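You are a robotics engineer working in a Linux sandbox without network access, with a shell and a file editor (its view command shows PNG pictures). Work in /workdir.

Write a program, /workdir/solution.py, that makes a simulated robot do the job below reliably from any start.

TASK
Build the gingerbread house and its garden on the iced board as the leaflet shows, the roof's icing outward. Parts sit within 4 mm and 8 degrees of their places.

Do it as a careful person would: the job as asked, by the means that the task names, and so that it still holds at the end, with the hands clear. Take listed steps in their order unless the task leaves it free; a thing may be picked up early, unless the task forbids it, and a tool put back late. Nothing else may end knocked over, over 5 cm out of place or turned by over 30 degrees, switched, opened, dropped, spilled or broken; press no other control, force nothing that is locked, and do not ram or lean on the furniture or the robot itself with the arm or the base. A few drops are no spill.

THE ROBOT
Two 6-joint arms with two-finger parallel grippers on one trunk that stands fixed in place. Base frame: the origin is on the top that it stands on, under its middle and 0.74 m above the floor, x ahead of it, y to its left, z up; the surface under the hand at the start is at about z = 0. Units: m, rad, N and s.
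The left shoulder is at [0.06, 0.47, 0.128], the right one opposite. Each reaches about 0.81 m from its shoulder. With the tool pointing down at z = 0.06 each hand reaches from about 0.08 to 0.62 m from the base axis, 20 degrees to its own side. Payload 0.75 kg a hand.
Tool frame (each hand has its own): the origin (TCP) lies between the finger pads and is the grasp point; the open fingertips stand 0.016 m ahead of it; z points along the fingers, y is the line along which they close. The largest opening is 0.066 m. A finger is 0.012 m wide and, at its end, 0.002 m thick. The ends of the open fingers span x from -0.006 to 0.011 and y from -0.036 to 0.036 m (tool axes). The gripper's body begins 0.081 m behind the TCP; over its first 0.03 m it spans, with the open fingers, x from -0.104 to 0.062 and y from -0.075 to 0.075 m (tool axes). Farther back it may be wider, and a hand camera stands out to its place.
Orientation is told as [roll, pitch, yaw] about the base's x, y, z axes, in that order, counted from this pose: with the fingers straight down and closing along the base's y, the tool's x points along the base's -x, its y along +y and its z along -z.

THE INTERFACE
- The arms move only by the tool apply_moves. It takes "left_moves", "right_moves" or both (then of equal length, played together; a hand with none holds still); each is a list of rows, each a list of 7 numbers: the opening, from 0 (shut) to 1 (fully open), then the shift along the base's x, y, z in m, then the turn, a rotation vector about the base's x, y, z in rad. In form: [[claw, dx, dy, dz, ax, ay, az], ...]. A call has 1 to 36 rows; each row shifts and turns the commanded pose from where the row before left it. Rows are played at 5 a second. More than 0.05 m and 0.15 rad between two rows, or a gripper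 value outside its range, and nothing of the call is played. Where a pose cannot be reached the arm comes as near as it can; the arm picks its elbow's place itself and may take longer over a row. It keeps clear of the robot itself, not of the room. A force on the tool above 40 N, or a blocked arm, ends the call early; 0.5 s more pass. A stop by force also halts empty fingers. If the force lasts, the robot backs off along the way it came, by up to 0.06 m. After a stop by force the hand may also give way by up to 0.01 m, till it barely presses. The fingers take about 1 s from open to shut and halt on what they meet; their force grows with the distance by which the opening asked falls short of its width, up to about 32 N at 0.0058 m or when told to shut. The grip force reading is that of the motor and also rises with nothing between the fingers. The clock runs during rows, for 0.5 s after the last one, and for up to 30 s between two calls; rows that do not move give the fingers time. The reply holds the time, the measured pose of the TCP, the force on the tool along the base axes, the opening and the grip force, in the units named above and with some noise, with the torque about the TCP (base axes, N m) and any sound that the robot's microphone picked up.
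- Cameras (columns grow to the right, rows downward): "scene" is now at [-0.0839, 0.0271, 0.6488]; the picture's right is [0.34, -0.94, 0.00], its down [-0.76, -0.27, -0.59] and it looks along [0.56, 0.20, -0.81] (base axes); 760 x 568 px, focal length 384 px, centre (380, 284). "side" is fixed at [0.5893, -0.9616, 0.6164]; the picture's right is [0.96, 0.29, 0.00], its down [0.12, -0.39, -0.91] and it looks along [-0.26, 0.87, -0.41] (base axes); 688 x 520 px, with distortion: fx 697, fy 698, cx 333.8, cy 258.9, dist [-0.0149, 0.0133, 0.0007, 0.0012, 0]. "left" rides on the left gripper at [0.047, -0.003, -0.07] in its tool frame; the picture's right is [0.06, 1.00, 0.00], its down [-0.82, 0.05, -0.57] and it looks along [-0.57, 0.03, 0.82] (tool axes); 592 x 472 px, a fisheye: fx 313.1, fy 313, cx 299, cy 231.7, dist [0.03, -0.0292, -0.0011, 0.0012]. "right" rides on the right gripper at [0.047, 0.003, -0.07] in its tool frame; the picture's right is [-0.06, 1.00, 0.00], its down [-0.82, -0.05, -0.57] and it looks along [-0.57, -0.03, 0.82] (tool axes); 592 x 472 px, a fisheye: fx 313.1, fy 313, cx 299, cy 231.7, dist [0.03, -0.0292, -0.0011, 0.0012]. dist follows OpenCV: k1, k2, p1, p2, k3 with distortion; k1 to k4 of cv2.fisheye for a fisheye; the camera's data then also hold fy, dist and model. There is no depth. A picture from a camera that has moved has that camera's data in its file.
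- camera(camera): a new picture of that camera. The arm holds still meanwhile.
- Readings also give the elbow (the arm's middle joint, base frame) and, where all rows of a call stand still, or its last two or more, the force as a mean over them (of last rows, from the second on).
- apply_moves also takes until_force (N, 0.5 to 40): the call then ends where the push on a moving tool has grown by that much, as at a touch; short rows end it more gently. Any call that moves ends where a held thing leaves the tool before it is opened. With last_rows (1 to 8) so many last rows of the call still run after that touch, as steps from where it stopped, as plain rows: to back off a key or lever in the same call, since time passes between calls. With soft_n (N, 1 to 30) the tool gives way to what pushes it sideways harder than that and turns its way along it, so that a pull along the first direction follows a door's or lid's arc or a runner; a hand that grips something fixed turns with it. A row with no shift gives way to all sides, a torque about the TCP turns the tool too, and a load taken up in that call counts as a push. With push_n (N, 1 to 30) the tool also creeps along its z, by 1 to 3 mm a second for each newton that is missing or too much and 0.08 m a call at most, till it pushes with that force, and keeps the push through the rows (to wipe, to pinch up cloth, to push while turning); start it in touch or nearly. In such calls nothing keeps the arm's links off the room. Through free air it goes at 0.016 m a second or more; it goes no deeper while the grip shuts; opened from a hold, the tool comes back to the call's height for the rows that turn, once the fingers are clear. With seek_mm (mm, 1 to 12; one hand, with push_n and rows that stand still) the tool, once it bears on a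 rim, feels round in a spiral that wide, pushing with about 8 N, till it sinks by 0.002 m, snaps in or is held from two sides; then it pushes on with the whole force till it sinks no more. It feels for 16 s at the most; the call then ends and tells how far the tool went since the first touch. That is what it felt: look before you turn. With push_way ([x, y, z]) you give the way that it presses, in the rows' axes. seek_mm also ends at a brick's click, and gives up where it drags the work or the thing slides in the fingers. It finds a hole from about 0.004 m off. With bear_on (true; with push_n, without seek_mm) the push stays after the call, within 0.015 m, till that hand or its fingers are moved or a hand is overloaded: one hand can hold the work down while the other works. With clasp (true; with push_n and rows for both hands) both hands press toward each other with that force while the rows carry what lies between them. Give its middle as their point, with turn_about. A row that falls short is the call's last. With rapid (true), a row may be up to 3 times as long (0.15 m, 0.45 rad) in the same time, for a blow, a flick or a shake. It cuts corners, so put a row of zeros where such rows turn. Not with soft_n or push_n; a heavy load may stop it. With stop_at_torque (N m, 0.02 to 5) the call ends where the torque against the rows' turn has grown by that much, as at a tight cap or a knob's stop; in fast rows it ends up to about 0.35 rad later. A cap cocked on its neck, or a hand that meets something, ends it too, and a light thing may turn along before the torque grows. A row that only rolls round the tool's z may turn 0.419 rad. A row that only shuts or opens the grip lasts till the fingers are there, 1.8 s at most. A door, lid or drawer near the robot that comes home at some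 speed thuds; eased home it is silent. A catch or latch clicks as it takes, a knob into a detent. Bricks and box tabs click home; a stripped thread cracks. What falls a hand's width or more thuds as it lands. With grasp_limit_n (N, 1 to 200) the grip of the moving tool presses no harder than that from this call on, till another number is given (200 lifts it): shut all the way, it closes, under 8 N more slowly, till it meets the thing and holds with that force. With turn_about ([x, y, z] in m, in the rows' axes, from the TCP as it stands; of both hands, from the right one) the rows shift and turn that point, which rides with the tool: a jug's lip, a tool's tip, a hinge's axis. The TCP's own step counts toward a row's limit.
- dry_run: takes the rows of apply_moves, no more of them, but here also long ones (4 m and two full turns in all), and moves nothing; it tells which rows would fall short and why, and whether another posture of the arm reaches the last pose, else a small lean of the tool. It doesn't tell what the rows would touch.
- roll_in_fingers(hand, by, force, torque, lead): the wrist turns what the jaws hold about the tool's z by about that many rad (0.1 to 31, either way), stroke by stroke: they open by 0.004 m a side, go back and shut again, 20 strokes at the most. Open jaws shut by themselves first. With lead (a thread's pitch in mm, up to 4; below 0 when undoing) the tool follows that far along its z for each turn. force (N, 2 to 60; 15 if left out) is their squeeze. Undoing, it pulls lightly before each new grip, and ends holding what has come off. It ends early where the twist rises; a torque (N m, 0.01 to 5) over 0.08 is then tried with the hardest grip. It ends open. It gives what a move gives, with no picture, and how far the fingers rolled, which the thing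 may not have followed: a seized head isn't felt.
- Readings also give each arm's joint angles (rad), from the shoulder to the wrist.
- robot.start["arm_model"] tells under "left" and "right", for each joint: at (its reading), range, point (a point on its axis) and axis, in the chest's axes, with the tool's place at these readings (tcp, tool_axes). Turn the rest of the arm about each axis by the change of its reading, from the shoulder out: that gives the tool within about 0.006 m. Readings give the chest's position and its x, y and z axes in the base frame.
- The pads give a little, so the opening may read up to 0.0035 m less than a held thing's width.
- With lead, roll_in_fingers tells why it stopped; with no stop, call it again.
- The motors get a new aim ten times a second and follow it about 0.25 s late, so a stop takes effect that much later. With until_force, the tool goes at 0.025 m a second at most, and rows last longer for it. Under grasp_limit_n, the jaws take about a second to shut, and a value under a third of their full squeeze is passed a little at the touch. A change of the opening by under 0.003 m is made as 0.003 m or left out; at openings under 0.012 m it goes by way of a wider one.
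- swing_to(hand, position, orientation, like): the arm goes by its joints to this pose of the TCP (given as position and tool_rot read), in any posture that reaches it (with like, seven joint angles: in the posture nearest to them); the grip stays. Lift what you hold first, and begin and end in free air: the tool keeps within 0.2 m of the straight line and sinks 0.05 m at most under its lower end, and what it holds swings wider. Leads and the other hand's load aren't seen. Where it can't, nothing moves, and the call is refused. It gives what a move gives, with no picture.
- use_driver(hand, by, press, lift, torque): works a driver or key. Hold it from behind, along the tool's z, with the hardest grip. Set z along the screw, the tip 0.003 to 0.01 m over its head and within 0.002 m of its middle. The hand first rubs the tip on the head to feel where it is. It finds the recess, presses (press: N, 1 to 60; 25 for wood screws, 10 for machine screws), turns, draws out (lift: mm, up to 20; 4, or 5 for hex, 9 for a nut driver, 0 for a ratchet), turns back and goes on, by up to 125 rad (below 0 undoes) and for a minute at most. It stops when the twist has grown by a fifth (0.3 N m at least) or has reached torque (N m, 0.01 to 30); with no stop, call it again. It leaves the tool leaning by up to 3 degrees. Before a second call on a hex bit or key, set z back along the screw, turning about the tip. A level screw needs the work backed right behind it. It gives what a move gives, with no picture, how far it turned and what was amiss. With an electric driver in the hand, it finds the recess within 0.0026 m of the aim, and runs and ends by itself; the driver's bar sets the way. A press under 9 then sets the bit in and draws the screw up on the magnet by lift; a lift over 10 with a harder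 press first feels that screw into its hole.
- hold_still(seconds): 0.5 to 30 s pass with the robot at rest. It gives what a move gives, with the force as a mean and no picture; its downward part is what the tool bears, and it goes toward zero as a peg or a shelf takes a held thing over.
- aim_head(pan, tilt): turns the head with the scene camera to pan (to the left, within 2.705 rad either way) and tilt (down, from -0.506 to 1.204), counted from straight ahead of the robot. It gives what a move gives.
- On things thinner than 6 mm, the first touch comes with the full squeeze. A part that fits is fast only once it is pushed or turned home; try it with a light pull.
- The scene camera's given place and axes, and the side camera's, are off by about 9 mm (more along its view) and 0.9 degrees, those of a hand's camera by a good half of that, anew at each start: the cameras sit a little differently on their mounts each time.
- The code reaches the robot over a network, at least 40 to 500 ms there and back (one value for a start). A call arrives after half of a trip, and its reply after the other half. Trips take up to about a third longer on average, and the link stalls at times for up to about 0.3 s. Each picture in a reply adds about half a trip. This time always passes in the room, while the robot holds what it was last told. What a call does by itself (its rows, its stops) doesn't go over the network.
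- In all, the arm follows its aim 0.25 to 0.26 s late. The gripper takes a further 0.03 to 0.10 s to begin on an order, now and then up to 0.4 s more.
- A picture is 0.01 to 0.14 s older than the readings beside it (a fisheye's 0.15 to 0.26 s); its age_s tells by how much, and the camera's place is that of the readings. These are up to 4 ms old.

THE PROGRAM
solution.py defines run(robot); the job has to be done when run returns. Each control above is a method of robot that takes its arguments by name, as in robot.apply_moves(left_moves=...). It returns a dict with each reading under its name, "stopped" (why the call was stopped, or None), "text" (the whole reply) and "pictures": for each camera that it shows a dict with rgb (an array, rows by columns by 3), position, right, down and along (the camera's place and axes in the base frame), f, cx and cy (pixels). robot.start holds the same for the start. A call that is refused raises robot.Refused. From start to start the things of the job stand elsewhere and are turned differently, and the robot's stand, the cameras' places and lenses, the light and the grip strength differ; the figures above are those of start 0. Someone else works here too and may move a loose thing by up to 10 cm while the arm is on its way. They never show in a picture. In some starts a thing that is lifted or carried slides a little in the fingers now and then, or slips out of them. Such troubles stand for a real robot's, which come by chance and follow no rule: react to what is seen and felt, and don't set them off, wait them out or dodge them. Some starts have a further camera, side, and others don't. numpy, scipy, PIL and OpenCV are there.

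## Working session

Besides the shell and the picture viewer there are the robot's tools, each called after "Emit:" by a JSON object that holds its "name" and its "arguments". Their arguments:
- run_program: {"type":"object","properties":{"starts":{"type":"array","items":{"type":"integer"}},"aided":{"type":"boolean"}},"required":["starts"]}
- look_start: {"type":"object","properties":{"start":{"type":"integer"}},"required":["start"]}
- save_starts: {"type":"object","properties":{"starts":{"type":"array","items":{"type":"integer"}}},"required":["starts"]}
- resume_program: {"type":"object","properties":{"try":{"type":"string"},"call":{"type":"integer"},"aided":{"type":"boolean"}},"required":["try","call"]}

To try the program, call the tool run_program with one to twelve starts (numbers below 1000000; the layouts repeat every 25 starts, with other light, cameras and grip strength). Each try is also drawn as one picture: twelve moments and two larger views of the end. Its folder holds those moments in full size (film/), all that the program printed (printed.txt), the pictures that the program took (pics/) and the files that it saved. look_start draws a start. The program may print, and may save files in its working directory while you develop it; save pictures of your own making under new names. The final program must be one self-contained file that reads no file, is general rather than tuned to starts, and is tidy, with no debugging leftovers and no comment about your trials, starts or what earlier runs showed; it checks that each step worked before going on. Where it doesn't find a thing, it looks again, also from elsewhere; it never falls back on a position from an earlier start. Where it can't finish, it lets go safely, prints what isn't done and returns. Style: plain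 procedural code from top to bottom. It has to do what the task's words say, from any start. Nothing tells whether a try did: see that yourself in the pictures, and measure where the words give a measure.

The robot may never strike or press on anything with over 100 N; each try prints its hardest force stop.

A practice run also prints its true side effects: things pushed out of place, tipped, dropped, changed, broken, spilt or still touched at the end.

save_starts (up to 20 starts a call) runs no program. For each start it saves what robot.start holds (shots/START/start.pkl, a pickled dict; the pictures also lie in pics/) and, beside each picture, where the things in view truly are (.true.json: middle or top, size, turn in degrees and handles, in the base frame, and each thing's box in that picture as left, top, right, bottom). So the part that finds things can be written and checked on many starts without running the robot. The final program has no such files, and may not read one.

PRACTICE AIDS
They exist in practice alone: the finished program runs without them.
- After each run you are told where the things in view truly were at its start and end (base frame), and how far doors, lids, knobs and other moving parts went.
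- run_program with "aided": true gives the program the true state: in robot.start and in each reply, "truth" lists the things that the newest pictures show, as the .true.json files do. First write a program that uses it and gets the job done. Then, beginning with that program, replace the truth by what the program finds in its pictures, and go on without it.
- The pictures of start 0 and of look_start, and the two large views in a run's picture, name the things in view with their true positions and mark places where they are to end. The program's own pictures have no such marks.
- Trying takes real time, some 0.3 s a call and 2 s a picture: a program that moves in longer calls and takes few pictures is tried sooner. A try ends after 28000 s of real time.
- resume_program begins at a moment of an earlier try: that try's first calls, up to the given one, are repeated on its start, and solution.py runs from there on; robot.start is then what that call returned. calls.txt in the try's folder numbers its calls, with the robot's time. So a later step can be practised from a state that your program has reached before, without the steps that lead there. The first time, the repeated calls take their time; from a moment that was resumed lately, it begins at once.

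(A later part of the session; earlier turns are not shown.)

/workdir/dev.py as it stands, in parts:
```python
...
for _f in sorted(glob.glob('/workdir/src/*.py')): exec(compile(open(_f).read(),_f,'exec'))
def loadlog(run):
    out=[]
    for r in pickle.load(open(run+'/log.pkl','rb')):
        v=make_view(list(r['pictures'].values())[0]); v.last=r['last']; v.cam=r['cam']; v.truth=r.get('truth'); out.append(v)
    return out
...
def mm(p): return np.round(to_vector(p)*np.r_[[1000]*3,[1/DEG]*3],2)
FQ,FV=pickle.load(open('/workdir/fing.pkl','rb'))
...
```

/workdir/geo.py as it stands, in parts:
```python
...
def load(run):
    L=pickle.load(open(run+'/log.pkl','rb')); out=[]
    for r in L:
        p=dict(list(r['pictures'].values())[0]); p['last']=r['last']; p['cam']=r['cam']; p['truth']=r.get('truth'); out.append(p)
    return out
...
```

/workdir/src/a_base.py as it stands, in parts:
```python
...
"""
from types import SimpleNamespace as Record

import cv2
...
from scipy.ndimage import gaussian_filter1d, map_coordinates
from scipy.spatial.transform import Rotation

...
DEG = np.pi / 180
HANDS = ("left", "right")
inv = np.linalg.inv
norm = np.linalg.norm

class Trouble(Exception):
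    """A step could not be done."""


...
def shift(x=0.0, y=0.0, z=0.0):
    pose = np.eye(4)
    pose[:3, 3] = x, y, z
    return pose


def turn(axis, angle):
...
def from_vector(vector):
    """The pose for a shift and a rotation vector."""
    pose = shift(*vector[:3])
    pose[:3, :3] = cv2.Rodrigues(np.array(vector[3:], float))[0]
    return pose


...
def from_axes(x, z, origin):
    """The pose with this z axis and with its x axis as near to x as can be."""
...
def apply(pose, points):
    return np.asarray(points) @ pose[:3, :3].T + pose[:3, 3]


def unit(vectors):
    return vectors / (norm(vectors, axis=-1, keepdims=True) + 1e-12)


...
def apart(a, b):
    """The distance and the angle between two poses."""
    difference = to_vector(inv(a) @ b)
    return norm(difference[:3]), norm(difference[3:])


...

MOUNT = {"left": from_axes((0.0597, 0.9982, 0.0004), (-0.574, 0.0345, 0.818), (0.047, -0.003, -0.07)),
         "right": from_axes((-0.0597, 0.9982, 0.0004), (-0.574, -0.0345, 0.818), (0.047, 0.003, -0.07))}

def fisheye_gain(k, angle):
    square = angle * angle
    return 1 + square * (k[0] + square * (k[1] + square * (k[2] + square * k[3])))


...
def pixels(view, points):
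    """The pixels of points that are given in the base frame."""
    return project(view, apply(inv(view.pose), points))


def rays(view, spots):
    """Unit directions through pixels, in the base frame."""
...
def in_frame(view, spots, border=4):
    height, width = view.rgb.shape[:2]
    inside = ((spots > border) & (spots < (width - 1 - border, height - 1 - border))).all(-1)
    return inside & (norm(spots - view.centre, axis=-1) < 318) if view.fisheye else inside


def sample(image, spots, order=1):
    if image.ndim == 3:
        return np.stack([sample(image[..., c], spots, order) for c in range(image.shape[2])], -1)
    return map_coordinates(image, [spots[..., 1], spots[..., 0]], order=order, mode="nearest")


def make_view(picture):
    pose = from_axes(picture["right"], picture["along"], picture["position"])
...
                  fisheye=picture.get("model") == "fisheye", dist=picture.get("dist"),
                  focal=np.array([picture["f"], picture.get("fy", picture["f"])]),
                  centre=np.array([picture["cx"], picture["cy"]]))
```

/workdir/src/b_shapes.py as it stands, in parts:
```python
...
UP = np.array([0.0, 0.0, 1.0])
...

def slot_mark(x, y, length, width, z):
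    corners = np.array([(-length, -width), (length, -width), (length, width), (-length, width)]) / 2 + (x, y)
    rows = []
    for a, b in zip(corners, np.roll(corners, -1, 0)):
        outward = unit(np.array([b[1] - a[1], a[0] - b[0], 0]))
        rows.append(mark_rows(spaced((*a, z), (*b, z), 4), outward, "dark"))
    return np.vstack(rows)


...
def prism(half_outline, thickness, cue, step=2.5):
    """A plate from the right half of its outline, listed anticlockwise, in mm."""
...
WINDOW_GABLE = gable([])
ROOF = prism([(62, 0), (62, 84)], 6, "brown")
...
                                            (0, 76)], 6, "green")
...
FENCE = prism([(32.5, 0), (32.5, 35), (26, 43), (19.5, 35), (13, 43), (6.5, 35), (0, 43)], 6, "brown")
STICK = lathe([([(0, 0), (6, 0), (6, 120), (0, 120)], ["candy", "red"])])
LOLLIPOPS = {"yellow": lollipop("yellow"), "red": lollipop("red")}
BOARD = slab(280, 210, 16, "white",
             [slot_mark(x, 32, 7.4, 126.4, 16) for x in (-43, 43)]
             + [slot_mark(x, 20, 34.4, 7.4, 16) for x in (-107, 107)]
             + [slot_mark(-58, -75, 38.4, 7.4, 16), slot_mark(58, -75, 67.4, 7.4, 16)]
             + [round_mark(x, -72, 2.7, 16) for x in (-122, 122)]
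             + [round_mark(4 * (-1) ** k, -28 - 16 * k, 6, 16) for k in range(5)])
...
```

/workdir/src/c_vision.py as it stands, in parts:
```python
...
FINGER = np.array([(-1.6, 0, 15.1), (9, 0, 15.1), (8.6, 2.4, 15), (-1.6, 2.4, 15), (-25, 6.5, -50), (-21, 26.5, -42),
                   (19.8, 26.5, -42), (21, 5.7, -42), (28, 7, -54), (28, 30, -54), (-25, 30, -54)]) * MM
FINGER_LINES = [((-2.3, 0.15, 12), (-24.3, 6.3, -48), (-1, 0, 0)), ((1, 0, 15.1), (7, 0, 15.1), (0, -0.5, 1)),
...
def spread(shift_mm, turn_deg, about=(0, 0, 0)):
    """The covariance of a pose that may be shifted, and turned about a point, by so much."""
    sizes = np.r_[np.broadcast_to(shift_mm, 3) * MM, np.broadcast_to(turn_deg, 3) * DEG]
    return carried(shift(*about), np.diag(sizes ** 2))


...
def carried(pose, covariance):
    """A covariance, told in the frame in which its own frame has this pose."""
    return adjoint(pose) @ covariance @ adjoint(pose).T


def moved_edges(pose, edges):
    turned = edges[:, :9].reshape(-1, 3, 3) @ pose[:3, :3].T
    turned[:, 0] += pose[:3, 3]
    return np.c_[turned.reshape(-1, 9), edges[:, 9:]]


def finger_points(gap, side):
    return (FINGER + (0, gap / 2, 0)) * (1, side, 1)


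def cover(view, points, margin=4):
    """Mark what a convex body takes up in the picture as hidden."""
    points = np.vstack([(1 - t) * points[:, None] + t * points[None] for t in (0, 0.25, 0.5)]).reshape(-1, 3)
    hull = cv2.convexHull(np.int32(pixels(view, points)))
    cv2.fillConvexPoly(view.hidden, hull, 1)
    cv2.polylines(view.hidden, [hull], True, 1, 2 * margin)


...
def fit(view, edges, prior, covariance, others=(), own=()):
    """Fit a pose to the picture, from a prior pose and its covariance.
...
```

```bash
cd /workdir && python - <<'E'
s=open('src/a_base.py').read()
s=s.replace("from types import SimpleNamespace as Record\n","from functools import cache\nfrom itertools import product\n")
s=s.replace("from scipy.spatial.transform","from scipy.spatial import cKDTree\nfrom scipy.spatial.transform")
s=s.replace('''class Trouble(Exception):''','''class Record:
    """A bundle of named values."""

    def __init__(self, **values):
        vars(self).update(values)


class Trouble(Exception):''')
a=s.index("MOUNT = {"); b=s.index("def fisheye_gain")
mount=s[a:b]; s=s[:a]+s[b:]
open('src/a_base.py','w').write(s)
d=open('dev.py').read(); d=d.replace("def loadlog",mount+"def loadlog"); open('dev.py','w').write(d)
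s=open('src/b_shapes.py').read()
s+='''

def leaflet():
    sheet, lean = prism([(210, 0), (210, 297)], 1, "white", step=6), turn("x", -30 * DEG)
    return Record(outline=None, cue="white", edges=moved_edges(lean, sheet.edges), surface=apply(lean, sheet.surface))


LEAFLET = leaflet()
'''
v=open('src/c_vision.py').read()
a=v.index("def moved_edges"); b=v.index("def finger_points"); me=v[a:b]; v=v[:a]+v[b:]
s=s.replace("def slot_mark",me+"def slot_mark")
open('src/b_shapes.py','w').write(s)
v=v.replace("(28, 7, -54), (28, 30, -54), (-25, 30, -54)])","(28, 7, -54), (28, 30, -54), (-25, 30, -54), (-25, 8, -68),\n                   (20, 30, -68)])")
v+='''

def search(view, edges, around, span, headings):
    """The likeliest places for a thing that stands flat within a span of a point, best first."""
    cell, eye = 0.004, view.pose[:3, 3]
    inner, border = int(span / cell), int(abs(edges[:, :2]).max() * 1.42 / cell) + 2
    ticks = np.arange(-inner - border, inner + border + 1) * cell
    grid = np.stack(np.meshgrid(around[0] + ticks, around[1] + ticks, [0.0], indexing="ij"), -1)[:, :, 0]
    logs = np.log(cv2.GaussianBlur(view.rgb, (0, 0), 1.2) + 12)

    @cache
    def from_above(level):
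        spots = np.float32(pixels(view, grid + UP * level * 0.005))
        shown = np.uint8(in_frame(view, spots) & (sample(view.hidden, spots, 0) == 0))
        return cv2.remap(logs, spots[..., 0], spots[..., 1], cv2.INTER_LINEAR), cv2.erode(shown, np.ones((3, 3)))

    @cache
    def evidence(level, cue, twelfth):
        picture, shown = from_above(level)
        along_x, along_y = np.gradient(picture @ np.float32(cue))
        fall = -2.5 * (along_x * np.cos(twelfth * np.pi / 6) + along_y * np.sin(twelfth * np.pi / 6))
        across = 2.5 * np.hypot(along_x, along_y)
        near = cv2.dilate(np.float32(np.clip(fall, 0, 1) * (fall > 0.85 * across) * shown), np.ones((3, 3)))
        return cv2.GaussianBlur(near, (0, 0), 0.8) - np.float32(0.25) * shown

    found = []
    for angle in headings:
        turned = moved_edges(turn("z", angle), edges)
        to_eye = unit(eye - turned[:, :3] - (*around[:2], 0))
        a, b = (turned[:, 3:6] * to_eye).sum(1), (turned[:, 6:9] * to_eye).sum(1)
        outward = turned[:, 3:6] * abs(b[:, None]) + turned[:, 6:9] * abs(a[:, None])
        keys = np.rint(np.c_[turned[:, :2] / cell + border, turned[:, 2] / 0.005,
                             np.arctan2(outward[:, 1], outward[:, 0]) * 6 / np.pi]).astype(int)
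        index = np.flatnonzero(a * b < 0)
        score = np.zeros((2 * inner + 1, 2 * inner + 1), np.float32)
        for k in index[np.linspace(0, len(index) - 1, 220).astype(int)]:
            i, j, level, twelfth = keys[k]
            score += evidence(level, tuple(edges[k, 9:]), twelfth % 12)[i:i + len(score), j:j + len(score)]
        i, j = np.unravel_index(score.argmax(), score.shape)
        found.append((score.max(), shift(*grid[border + i, border + j]) @ turn("z", angle)))
    best = []
    for _, pose in sorted(found, key=lambda pair: -pair[0]):
        if all(max(np.divide(apart(pose, other), (0.015, 8 * DEG))) > 1 for other in best):
            best.append(pose)
    return best[:4]


def coloured(view, colour):
    """Where a picture shows a lollipop's colour."""
    red, green, blue = np.log(cv2.GaussianBlur(view.rgb, (0, 0), 0.8) + 12).transpose(2, 0, 1)
    if colour == "red":
        return (red - green > 0.55) & (green - blue < 0.45 * (red - green) - 0.05) & (view.hidden == 0)
    return (green - blue > 0.7) & (red - green < 0.4 * (green - blue)) & (red > green - 0.05) & (view.hidden == 0)


def lying_lollipops(view, colour):
    """Poses of lollipops that would explain round spots of their colour."""
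    mask = coloured(view, colour)
    count, labels, stats, centres = cv2.connectedComponentsWithStats(np.uint8(mask))
    poses = []
    for k in range(1, count):
        ray, (_, _, width, height, area) = rays(view, centres[k]), stats[k]
        if area < 25 or ray[2] > -0.3 or not 0.65 < width / height < 1.55 or area < 0.55 * width * height:
            continue
        distances = (np.array([0.011, 0.03]) - view.pose[2, 3]) / ray[2]
        wrong = abs(np.log(np.sqrt(area / np.pi) * distances / view.focal[0] / 0.011))
        if wrong.min() > 0.22:
            continue
        ball = view.pose[:3, 3] + ray * distances[np.argmin(wrong)]
        angles = np.arange(90) * 4 * DEG
        ways = np.c_[np.cos(angles), np.sin(angles), 0.09 + 0 * angles]
        collars = sample(cv2.GaussianBlur(np.float32(mask & (labels != k)), (0, 0), width / 6),
                         pixels(view, ball - 0.0455 * ways))
        if collars.max() > 0.15:
            way = unit(ways[np.argmax(collars)])
            poses.append(from_axes(UP, way, ball - 0.057 * way))
    return poses
'''
open('src/c_vision.py','w').write(v)
E
cat > t1.py <<'E'
from dev import *
import time
TR=pickle.load(open('truth.pkl','rb'))
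rack=[(s,shift(0,-.1+.04*k,.008)) for k,s in enumerate((WALL,WALL,ROOF,ROOF,DOOR_GABLE,WINDOW_GABLE))]
tray=[(MAN,shift(-.044,-.045,.0125)),(FENCE,shift(.036,-.045,.0125))]+[(s,shift(x,y,.0125)) for x in(-.042,.042) for s,y in((LOWER_TREE,0),(POINTED_TREE,.045))]+[(STICK,shift(-.06,-.095,.030)@turn('y',np.pi/2))]
ims=[]
for s in range(0,25,2):
    d=pickle.load(open(f'shots/{s}/start.pkl','rb')); g=lambda n:[shift(*t['centre'][:2])@turn('z',t['yaw']*DEG) for t in TR[s] if n in t['name']]
    for cam in('scene','left','right'):
        v=make_view(d['pictures'][cam]); out=f'{s} {cam}'; t0=time.time(); fs=[]
        if cam in HANDS:
            v.tool=v.pose@inv(MOUNT[cam]); v.pose=v.pose@from_vector(FV[2*s+(cam=='right')])
            for sd in(1,-1): cover(v,apply(v.tool,finger_points(.066,sd)))
        for nm,base,parts,P,c in(('board',BOARD,[],g('board')[0],(.27,.18)),('rack',RACK,rack,g('door')[0]@shift(y=-.06),(.33,.46)),('tray',TRAY,tray,g('stick')[0]@shift(y=.095),(.3,-.12)),('leaf',LEAFLET,[],None,(.52,.2))):
            if (cam,nm) in(('left','tray'),('right','rack')): continue
            E=np.vstack([base.edges]+[moved_edges(p,x.edges) for x,p in parts]); own=[(base,np.eye(4),0,False)]*bool(parts)+[(x,p,0,True) for x,p in parts if not x.round]
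            R=[fit(v,E,p,spread(4,(.1,.1,2))+carried(inv(p)@v.pose,spread(6,2.5 if cam in HANDS else .7)),own=own) for p in search(v,E,c,.15,np.arange(-105,-74,3)*DEG if P is None else np.arange(120)*3*DEG)]
            k=int(np.argmax([f.count*f.share for f in R])); f=R[k]; fs.append(f)
            out+=f' | {nm} #{k} {f.count}/{f.expected} '+str(np.round(mm(f.pose if P is None else inv(P)@f.pose)[[0,1,5]]).astype(int))
        print(out,'|',[(c[0],[round(min(norm(apply(p,(0,0,.034))[:2]-t[:2,3]) for t in g('loll'))*1000) for p in lying_lollipops(v,c)]) for c in LOLLIPOPS],round(time.time()-t0,1))
E
python t1.py
```

```text
0 scene | board #3 535/620 [11  9  0] | rack #2 543/643 [-13  -7   0] | tray #1 762/1012 [-12  -8   1] | leaf #1 167/240 [496 273 -86] | [('y', []), ('r', [])] 2.3
0 left | board #0 198/206 [-2  8 -3] | rack #0 537/632 [10  7 -3] | leaf #0 78/130 [674 327 -90] | [('y', []), ('r', [21])] 1.8
0 right | board #0 389/426 [-13  -2  -2] | tray #2 638/838 [18 -8 -2] | leaf #2 68/83 [514 236 -87] | [('y', []), ('r', [22])] 1.8
2 scene | board #0 363/620 [-5 -6  0] | rack #2 940/1106 [ 4 -3  1] | tray #0 786/944 [7 0 0] | leaf #0 134/185 [496  59 -82] | [('y', []), ('r', [39])] 2.5
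2 left | board #0 361/387 [13 -4 -2] | rack #3 734/889 [13  2 -2] | leaf #2 57/94 [446  34 -92] | [('y', []), ('r', [])] 1.9
2 right | board #3 384/435 [-2 12 -1] | tray #2 634/803 [ 1  8 -1] | leaf #0 86/86 [519  40 -83] | [('y', [11]), ('r', [])] 2.0
4 scene | board #3 523/620 [-4 -6  1] | rack #2 492/540 [ 1 -6  1] | tray #1 817/969 [0 0 1] | leaf #1 182/242 [518 194 -92] | [('y', [14]), ('r', [15])] 2.5
4 left | board #0 374/395 [13 12  2] | rack #0 566/692 [-7  9  2] | leaf #3 119/155 [694 263 -87] | [('y', []), ('r', [20])] 1.9
4 right | board #0 267/297 [18 -1 -1] | tray #2 492/543 [ 7 11 -1] | leaf #2 45/64 [557 185 -94] | [('y', []), ('r', [])] 1.9
6 scene | board #2 362/620 [-32 -26   0] | rack #0 460/533 [-1 15  0] | tray #0 788/946 [ 6 11  1] | leaf #0 198/242 [558 171 -90] | [('y', [18]), ('r', [36])] 2.3
6 left | board #0 241/272 [20 10 -3] | rack #3 672/844 [16 -9 -3] | leaf #2 111/111 [497 133 -95] | [('y', []), ('r', [29])] 2.1
6 right | board #3 16/89 [-120  232  -52] | tray #1 44/44 [19 -6  0] | leaf #2 4/17 [428  44 -99] | [('y', []), ('r', [])] 1.4
8 scene | board #0 362/620 [-11  42   0] | rack #0 776/986 [-19  32  -1] | tray #0 699/1036 [-2 28  0] | leaf #1 196/242 [552 154 -96] | [('y', []), ('r', [])] 2.6
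8 left | board #0 239/344 [13  6  3] | rack #0 577/714 [9 0 1] | leaf #1 61/67 [551 145 -90] | [('y', []), ('r', [])] 2.0
8 right | board #2 346/389 [-12  14  -3] | tray #0 645/821 [-9 -1 -3] | leaf #0 74/81 [546 146 -99] | [('y', []), ('r', [3])] 2.0
10 scene | board #0 313/620 [-11 -10   0] | rack #2 619/811 [13 -6  0] | tray #1 795/950 [ 12 -10   0] | leaf #0 231/242 [478 148 -88] | [('y', []), ('r', [14])] 2.7
10 left | board #0 423/423 [ 4  1 -3] | rack #2 677/747 [-5 17 -3] | leaf #0 120/140 [506 157 -91] | [('y', []), ('r', [])] 1.9
10 right | board #2 220/258 [ 7 -1 -2] | tray #3 323/365 [-2 -5 -3] | leaf #2 62/62 [500 151 -91] | [('y', []), ('r', [8])] 1.9
12 scene | board #3 348/620 [  9  37 179] | rack #0 816/897 [ -6 -13  -1] | tray #0 760/960 [-10  -9   0] | leaf #0 163/242 [519 146 -92] | [('y', [17]), ('r', [])] 2.8
12 left | board #0 327/349 [-17   0  -5] | rack #2 824/938 [ 2  3 -5] | leaf #0 113/118 [487 104 -95] | [('y', []), ('r', [20])] 2.1
12 right | board #0 248/288 [12 16  0] | tray #0 600/704 [-7 19  0] | leaf #2 51/67 [674 136 -85] | [('y', []), ('r', [])] 1.9
14 scene | board #2 414/620 [ 4 12 -1] | rack #0 766/822 [ 2 20 -1] | tray #1 773/922 [ 6 13 -1] | leaf #0 173/197 [533 114 -91] | [('y', []), ('r', [20])] 2.8
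14 left | board #2 482/538 [17 -6  0] | rack #0 682/834 [17 -2  0] | leaf #1 122/122 [511 105 -90] | [('y', []), ('r', [17])] 2.1
14 right | board #3 366/404 [ 3 12 -3] | tray #0 539/717 [ 6 -1 -3] | leaf #3 89/89 [544  95 -88] | [('y', []), ('r', [])] 2.1
16 scene | board #3 420/620 [ 0 21 -1] | rack #0 739/1002 [ 1 25 -1] | tray #1 685/912 [ 5 18  0] | leaf #0 215/242 [508 204 -97] | [('y', []), ('r', [21])] 2.6
16 left | board #0 283/292 [ 3 22  3] | rack #0 564/708 [-4  7  3] | leaf #0 97/138 [517 217 -93] | [('y', []), ('r', [28])] 2.0
16 right | board #0 233/293 [ 0 11 -1] | tray #1 554/638 [1 8 0] | leaf #0 56/68 [668 193 -94] | [('y', [12]), ('r', [])] 2.0
18 scene | board #0 534/620 [ 2 12  1] | rack #2 746/805 [-9  1  1] | tray #1 818/977 [-13   6   1] | leaf #0 235/235 [499 198 -95] | [('y', [15]), ('r', [7])] 2.7
18 left | board #3 405/425 [8 1 2] | rack #0 700/803 [ 0 -2  2] | leaf #1 141/141 [501 193 -93] | [('y', []), ('r', [])] 2.1
18 right | board #3 9/91 [236 -89 -70] | tray #2 14/15 [-10   2  91] | leaf #0 4/34 [ 491   30 -104] | [('y', []), ('r', [])] 1.3
20 scene | board #0 334/620 [13  0  1] | rack #2 798/963 [  7 -11   1] | tray #0 779/941 [ 6 -1  1] | leaf #0 184/202 [506 198 -93] | [('y', [7]), ('r', [6])] 2.8
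20 left | board #1 367/458 [-9  4  5] | rack #0 820/937 [  1 -12   4] | leaf #0 143/143 [513 214 -90] | [('y', [18]), ('r', [])] 2.3
20 right | board #1 272/317 [  6 -15   1] | tray #2 633/787 [-14   3   1] | leaf #0 60/63 [522 218 -94] | [('y', [14]), ('r', [19])] 2.2
22 scene | board #0 444/620 [ 1 17  1] | rack #3 507/545 [ -8 -16   0] | tray #1 808/988 [ -3 -12   1] | leaf #0 242/242 [459 146 -90] | [('y', [12]), ('r', [23])] 2.7
22 left | board #0 321/408 [14 14 -4] | rack #2 560/669 [-18   9  -4] | leaf #1 68/70 [471 143 -94] | [('y', []), ('r', [])] 2.1
22 right | board #0 11/57 [-164  -83   30] | tray #0 37/37 [  -6    2 -176] | leaf #0 0/0 [424  52 -84] | [('y', [9]), ('r', [])] 1.4
24 scene | board #0 449/620 [ 10 -14   0] | rack #0 591/669 [  6 -19   1] | tray #0 778/940 [12 -8  1] | leaf #1 207/242 [454 107 -89] | [('y', [18]), ('r', [19])] 2.8
24 left | board #0 459/459 [-2 -3  2] | rack #2 693/891 [ -7 -11   2] | leaf #2 108/109 [455 119 -88] | [('y', []), ('r', [])] 2.1
24 right | board #0 14/37 [178 135  -6] | tray #1 36/43 [-15  31 -89] | leaf #2 3/8 [ 433   53 -100] | [('y', []), ('r', [])] 1.4
```

```bash
cd /workdir && ls && wc -l src/*.py dev.py && cat src/a_base.py
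```

```text
ba.py
dev.py
explib.py
fing.pkl
fing0.py
fing1.py
geo.py
kin0.py
kin1.pkl
kin1.py
kin2.pkl
kin2.py
mont.py
pics
runs
shapeba.py
shots
solution.py
src
start0
t1.py
t2.py
t3.py
truth.pkl
v
  199 src/a_base.py
  155 src/b_shapes.py
  229 src/c_vision.py
   47 dev.py
  630 total
"""Build the gingerbread house and its garden on the iced board.

Every thing is known by its shape and is found by fitting that shape's edges to the pictures of the hand
cameras.  Lengths are in metres and angles in radians unless a name or a comment says otherwise; a pose
is a 4 x 4 matrix.
"""
from functools import cache
from itertools import product

import cv2
import numpy as np
from scipy.linalg import block_diag
from scipy.ndimage import gaussian_filter1d, map_coordinates
from scipy.spatial import cKDTree
from scipy.spatial.transform import Rotation

MM = 0.001
DEG = np.pi / 180
HANDS = ("left", "right")
inv = np.linalg.inv
norm = np.linalg.norm


class Record:
    """A bundle of named values."""

    def __init__(self, **values):
        vars(self).update(values)


class Trouble(Exception):
    """A step could not be done."""


# ---------------------------------------------------------------- poses

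def shift(x=0.0, y=0.0, z=0.0):
    pose = np.eye(4)
    pose[:3, 3] = x, y, z
    return pose


def turn(axis, angle):
    i, j = {"x": (1, 2), "y": (2, 0), "z": (0, 1)}[axis]
    pose = np.eye(4)
    pose[i, i] = pose[j, j] = np.cos(angle)
    pose[j, i] = np.sin(angle)
    pose[i, j] = -pose[j, i]
    return pose


def from_vector(vector):
    """The pose for a shift and a rotation vector."""
    pose = shift(*vector[:3])
    pose[:3, :3] = cv2.Rodrigues(np.array(vector[3:], float))[0]
    return pose


def to_vector(pose):
    return np.r_[pose[:3, 3], Rotation.from_matrix(pose[:3, :3]).as_rotvec()]


def from_axes(x, z, origin):
    """The pose with this z axis and with its x axis as near to x as can be."""
    z = unit(np.array(z, float))
    x = unit(np.array(x, float) - z * np.dot(x, z))
    pose = shift(*origin)
    pose[:3, :3] = np.c_[x, np.cross(z, x), z]
    return pose


def apply(pose, points):
    return np.asarray(points) @ pose[:3, :3].T + pose[:3, 3]


def unit(vectors):
    return vectors / (norm(vectors, axis=-1, keepdims=True) + 1e-12)


def heading(pose):
    return np.arctan2(pose[1, 0], pose[0, 0])


def levelled(pose):
    """The same place and heading, standing flat on the table."""
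    return shift(pose[0, 3], pose[1, 3]) @ turn("z", heading(pose))


def apart(a, b):
    """The distance and the angle between two poses."""
    difference = to_vector(inv(a) @ b)
    return norm(difference[:3]), norm(difference[3:])


def solve(residuals, start, rounds=5):
    """Gauss-Newton for residuals given in standard deviations; large ones count less."""
    x = np.array(start, float)
    for _ in range(rounds):
        r = residuals(x)
        slope = np.stack([(residuals(x + 1e-6 * e) - r) / 1e-6 for e in np.eye(len(x))], 1)
        weighted = slope.T / np.sqrt(1 + (r / 3) ** 2)
        x -= np.linalg.solve(weighted @ slope, weighted @ r)
    return x


# ---------------------------------------------------------------- arm kinematics

SHOULDER = {"left": np.array([0.06, 0.47, 0.128]), "right": np.array([0.06, -0.47, 0.128])}
JOINT_SIGN = {"left": np.array([-1, 1, 1, -1, 1, -1]), "right": np.ones(6)}
JOINT_LOW = np.array([-3.054, -1.815, 0.035, -3.054, -1.832, -3.054])
JOINT_HIGH = np.array([3.054, 1.221, 3.106, 3.054, 2.199, 3.054])
UPPER_ARM, UPPER_BEND, FOREARM, WRIST_TO_TCP = np.hypot(0.06, 0.3), np.arctan2(0.06, 0.3), 0.3, 0.2
DOWN = np.diag([-1.0, 1.0, -1.0, 1.0])


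def links(hand, q):
    """The poses of the elbow, the wrist and the tool at the joint angles q."""
    elbow = shift(*SHOULDER[hand]) @ turn("z", q[0]) @ turn("y", q[1]) @ shift(0.06, 0, 0.3) @ turn("y", q[2])
    wrist = elbow @ shift(z=FOREARM) @ turn("z", q[3]) @ turn("y", q[4])
    return elbow, wrist, wrist @ turn("z", q[5]) @ shift(z=WRIST_TO_TCP)


def forward(hand, q):
    return links(hand, q)[2]


def inverse(hand, tool, near=None):
    """The joint angles for a tool pose, elbow up, or None where the wrist is out of reach.

    With near, they are those of the same posture; otherwise the wrist bends downward."""
    wrist = tool[:3, 3] - WRIST_TO_TCP * tool[:3, 2] - SHOULDER[hand]
    reach = norm(wrist)
    bend = (reach ** 2 - UPPER_ARM ** 2 - FOREARM ** 2) / (2 * UPPER_ARM * FOREARM)
    if abs(bend) > 1:
        return None
    bend = np.arccos(bend)
    lead = np.arctan2(FOREARM * np.sin(bend), UPPER_ARM + FOREARM * np.cos(bend))
    q = np.zeros(6)
    q[:3] = np.arctan2(wrist[1], wrist[0]), np.arccos(wrist[2] / reach) - lead - UPPER_BEND, bend + UPPER_BEND
    rest = (turn("z", q[0]) @ turn("y", q[1] + q[2]))[:3, :3].T @ tool[:3, :3]
    options = []
    for s in (1, -1):
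        q[3:] = (np.arctan2(s * rest[1, 2], s * rest[0, 2]), s * np.arccos(np.clip(rest[2, 2], -1, 1)),
                 np.arctan2(s * rest[2, 1], -s * rest[2, 0]))
        options.append(q.copy() if near is None else near + (q - near + np.pi) % (2 * np.pi) - np.pi)
    return options[0] if near is None else min(options, key=lambda option: norm(option - near))


# ---------------------------------------------------------------- cameras

def fisheye_gain(k, angle):
    square = angle * angle
    return 1 + square * (k[0] + square * (k[1] + square * (k[2] + square * k[3])))


def project(view, points):
    """The pixels of points that are given in the camera's frame."""
    if view.fisheye:
        radius = np.hypot(points[..., 0], points[..., 1]) + 1e-12
        angle = np.minimum(np.arctan2(radius, points[..., 2]), 1.5)
        scale = angle * fisheye_gain(view.dist, angle) / radius
    else:
        scale = 1 / np.maximum(points[..., 2], 1e-3)
    return points[..., :2] * scale[..., None] * view.focal + view.centre


def pixels(view, points):
    """The pixels of points that are given in the base frame."""
    return project(view, apply(inv(view.pose), points))


def rays(view, spots):
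    """Unit directions through pixels, in the base frame."""
    flat = (np.asarray(spots, float) - view.centre) / view.focal
    radius = norm(flat, axis=-1, keepdims=True) + 1e-12
    angle = radius if view.fisheye else np.arctan(radius)
    for _ in range(8 if view.fisheye else 0):
        angle = np.minimum(radius / fisheye_gain(view.dist, angle), 1.5)
    return np.concatenate([flat / radius * np.sin(angle), np.cos(angle)], -1) @ view.pose[:3, :3].T


def in_frame(view, spots, border=4):
    height, width = view.rgb.shape[:2]
    inside = ((spots > border) & (spots < (width - 1 - border, height - 1 - border))).all(-1)
    return inside & (norm(spots - view.centre, axis=-1) < 318) if view.fisheye else inside


def sample(image, spots, order=1):
    if image.ndim == 3:
        return np.stack([sample(image[..., c], spots, order) for c in range(image.shape[2])], -1)
    return map_coordinates(image, [spots[..., 1], spots[..., 0]], order=order, mode="nearest")


def make_view(picture):
    pose = from_axes(picture["right"], picture["along"], picture["position"])
    return Record(rgb=np.asarray(picture["rgb"], np.float32), pose=pose, hidden=np.zeros(np.shape(picture["rgb"])[:2], np.uint8),
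                  fisheye=picture.get("model") == "fisheye", dist=picture.get("dist"),
                  focal=np.array([picture["f"], picture.get("fy", picture["f"])]),
                  centre=np.array([picture["cx"], picture["cy"]]))
```

```bash
cd /workdir && cat src/b_shapes.py
```

```text
# ---------------------------------------------------------------- shapes
# A shape has a body (an outline in x and z, drawn out along y), points on its surface, and edges.
# Each row of edges holds a point, the normals of the two faces that meet there, and a colour cue.
# A cue weighs the step in log red, green and blue from outside an edge to inside it.

CUES = {"brown": (2.8, 0, -2.8), "wood": (5.0, 0, -5.0), "green": (-3.3, 3.3, 0), "red": (2.5, -2.5, 0),
        "yellow": (0, 2.5, -2.5), "dark": (-1.1, -1.1, -1.1), "white": (0, 3.0, 3.0), "candy": (0, -5.0, 5.0)}
UP = np.array([0.0, 0.0, 1.0])


def spaced(a, b, step):
    """Points at the middles of equal pieces of the line from a to b."""
    a, b = np.array(a, float), np.array(b, float)
    count = max(1, int(round(norm(b - a) / step)))
    return a + (np.arange(count)[:, None] + 0.5) / count * (b - a)


def edge_rows(points_mm, face_a, face_b, cue):
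    return np.hstack(np.broadcast_arrays(np.asarray(points_mm) * MM, face_a, face_b, np.array(CUES[cue])))


def mark_rows(points_mm, outward, cue, facing=UP):
    """Edges of something flat that is drawn on a face."""
    return edge_rows(points_mm, facing + 0.001 * outward, 0.001 * outward - facing, cue)


def moved_edges(pose, edges):
    turned = edges[:, :9].reshape(-1, 3, 3) @ pose[:3, :3].T
    turned[:, 0] += pose[:3, 3]
    return np.c_[turned.reshape(-1, 9), edges[:, 9:]]


def slot_mark(x, y, length, width, z):
    corners = np.array([(-length, -width), (length, -width), (length, width), (-length, width)]) / 2 + (x, y)
    rows = []
    for a, b in zip(corners, np.roll(corners, -1, 0)):
        outward = unit(np.array([b[1] - a[1], a[0] - b[0], 0]))
        rows.append(mark_rows(spaced((*a, z), (*b, z), 4), outward, "dark"))
    return np.vstack(rows)


def round_mark(x, y, radius, z):
    angles = np.arange(8) * np.pi / 4
    outward = np.c_[np.cos(angles), np.sin(angles), 0 * angles]
    return mark_rows(outward * radius + (x, y, z), outward, "dark")


def mirrored(half):
    return np.array(half + [(-x, z) for x, z in half[::-1] if x], float)


def arc(x, z, radius, first, last, count):
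    angles = np.linspace(first, last, count) * DEG
    return list(zip(x + radius * np.cos(angles), z + radius * np.sin(angles)))


def prism(half_outline, thickness, cue, step=2.5):
    """A plate from the right half of its outline, listed anticlockwise, in mm."""
    outline, y = mirrored(half_outline), thickness / 2
    corners = np.c_[outline[:, 0], 0 * outline[:, 0], outline[:, 1]]
    runs = unit(np.roll(corners, -1, 0) - corners)
    rims, across = np.cross(runs, (0, -1, 0)), np.array([0, 1.0, 0])
    edges, surface = [], []
    for k, (a, b) in enumerate(zip(corners, np.roll(corners, -1, 0))):
        for side in (across, -across):
            edges.append(edge_rows(spaced(a, b, step) + side * y, side, rims[k], cue))
        if runs[k] @ rims[k - 1] < 0:
            edges.append(edge_rows(spaced(a - across * (y - 1), a + across * (y - 1), step * 0.6),
                                   rims[k - 1], rims[k], cue))
        for depth in np.linspace(-y, y, 2 + int(thickness / 7)):
            surface.append(np.vstack([a, spaced(a, b, 2 * step)]) + across * depth)
    low, high = outline.min(0), outline.max(0)
    surface += [[(x, -y, z), (x, y, z)] for x in np.arange(low[0], high[0], 2 * step)
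                for z in np.arange(low[1], high[1], 2 * step)
                if cv2.pointPolygonTest(np.float32(outline), (x, z), True) > 1]
    return Record(outline=outline * MM, half=y * MM, cue=cue, round=False, height=high[1] * MM,
                  edges=np.vstack(edges), surface=np.vstack(surface) * MM)


def lathe(pieces):
    """A round thing about z from pieces, each a list of (radius, z) in mm with the cues of its outline."""
    angles = np.arange(24) * np.pi / 12
    radial = np.c_[np.cos(angles), np.sin(angles), 0 * angles]
    between = unit(radial + np.roll(radial, 1, 0))
    edges, surface = [], []
    for profile, cues in pieces:
        profile = np.array(profile, float)
        runs = unit(np.diff(profile, axis=0))
        facets = [between * run[1] - UP * run[0] for run in runs]
        for k, facet in enumerate(facets):
            for radius, z in spaced(profile[k], profile[k + 1], 2.5):
                surface.append(radial[::3] * radius + UP * z)
                edges += [edge_rows(radial * radius + UP * z, facet, np.roll(facet, -1, 0), cue) for cue in cues]
            if k:
                ring = between * profile[k, 0] + UP * profile[k, 1]
                edges += [edge_rows(ring, facets[k - 1], facet, cue) for cue in cues]
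    outline = mirrored([corner for profile, _ in pieces for corner in profile]) * MM
    return Record(outline=outline, half=outline[:, 0].max(), cue=pieces[-1][1][0], round=True,
                  height=outline[:, 1].max(), edges=np.vstack(edges), surface=np.vstack(surface) * MM)


def slab(width, length, height, cue, marks):
    shape = prism([(width / 2, 0), (width / 2, height)], length, cue, step=4)
    shape.edges = np.vstack([shape.edges] + marks)
    return shape


def notch(x, mouth, root):
    """A slot for a crossing plate, met from the left at the bottom or from the right at the top."""
    s = np.sign(root - mouth)
    side = [(-6.7, mouth), (-3.7, mouth + 3 * s), (-3.7, root)]
    return [(x + s * dx, z) for dx, z in side + [(-dx, z) for dx, z in side[::-1]]]


def gable(door):
    return prism(door + notch(43, 0, 37) + [(60, 0), (60, 50.5), (71, 66.6), (65.9, 71.7), (61, 66.8), (4.8, 123)], 6, "brown")


def lollipop(colour):
    collar = [(2, 8), (7, 8), (7, 11), (4.5, 15), (2, 15)]
    return lathe([([(0, 0), (2, 0), (2, 8)], []), (collar, [colour]), ([(2, 15), (2, 46)], []),
                  (arc(0, 57, 11, -80, 90, 13), [colour])])


WALL = prism([(62, 0), (62, 80)] + notch(43, 80, 43), 6, "brown")
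DOOR_GABLE = gable(arc(0, 36.5, 14.5, 75, 0, 6) + [(14.5, 0)])
WINDOW_GABLE = gable([])
ROOF = prism([(62, 0), (62, 84)], 6, "brown")
LOWER_TREE = prism([(16, 0), (16, 16), (28, 16), (16, 36), (22.5, 36), (11.5, 58)] + notch(0, 58, 32.5)[:3], 6, "green")
POINTED_TREE = prism(notch(0, 0, 27)[3:] + [(16, 0), (16, 8), (28, 8), (16, 28), (22.5, 28), (10.5, 50), (15.2, 50),
                                            (0, 76)], 6, "green")
MAN = prism([(18, 0), (18, 8.5), (9.8, 27.5), (9.8, 36)] + arc(19.5, 41.2, 5.1, -90, 90, 7) + [(6, 46.6), (6, 50.5)]
            + arc(0, 59, 10.4, -40, 70, 7) + [(0, 69.5)], 6, "brown")
FENCE = prism([(32.5, 0), (32.5, 35), (26, 43), (19.5, 35), (13, 43), (6.5, 35), (0, 43)], 6, "brown")
STICK = lathe([([(0, 0), (6, 0), (6, 120), (0, 120)], ["candy", "red"])])
LOLLIPOPS = {"yellow": lollipop("yellow"), "red": lollipop("red")}

BOARD = slab(280, 210, 16, "white",
             [slot_mark(x, 32, 7.4, 126.4, 16) for x in (-43, 43)]
             + [slot_mark(x, 20, 34.4, 7.4, 16) for x in (-107, 107)]
             + [slot_mark(-58, -75, 38.4, 7.4, 16), slot_mark(58, -75, 67.4, 7.4, 16)]
             + [round_mark(x, -72, 2.7, 16) for x in (-122, 122)]
             + [round_mark(4 * (-1) ** k, -28 - 16 * k, 6, 16) for k in range(5)])
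RACK = slab(156, 240, 19.5, "wood", [])
TRAY = slab(165, 240, 20, "wood", [])


def leaflet():
    sheet, lean = prism([(210, 0), (210, 297)], 1, "white", step=6), turn("x", -30 * DEG)
    return Record(outline=None, cue="white", edges=moved_edges(lean, sheet.edges), surface=apply(lean, sheet.surface))


LEAFLET = leaflet()
```

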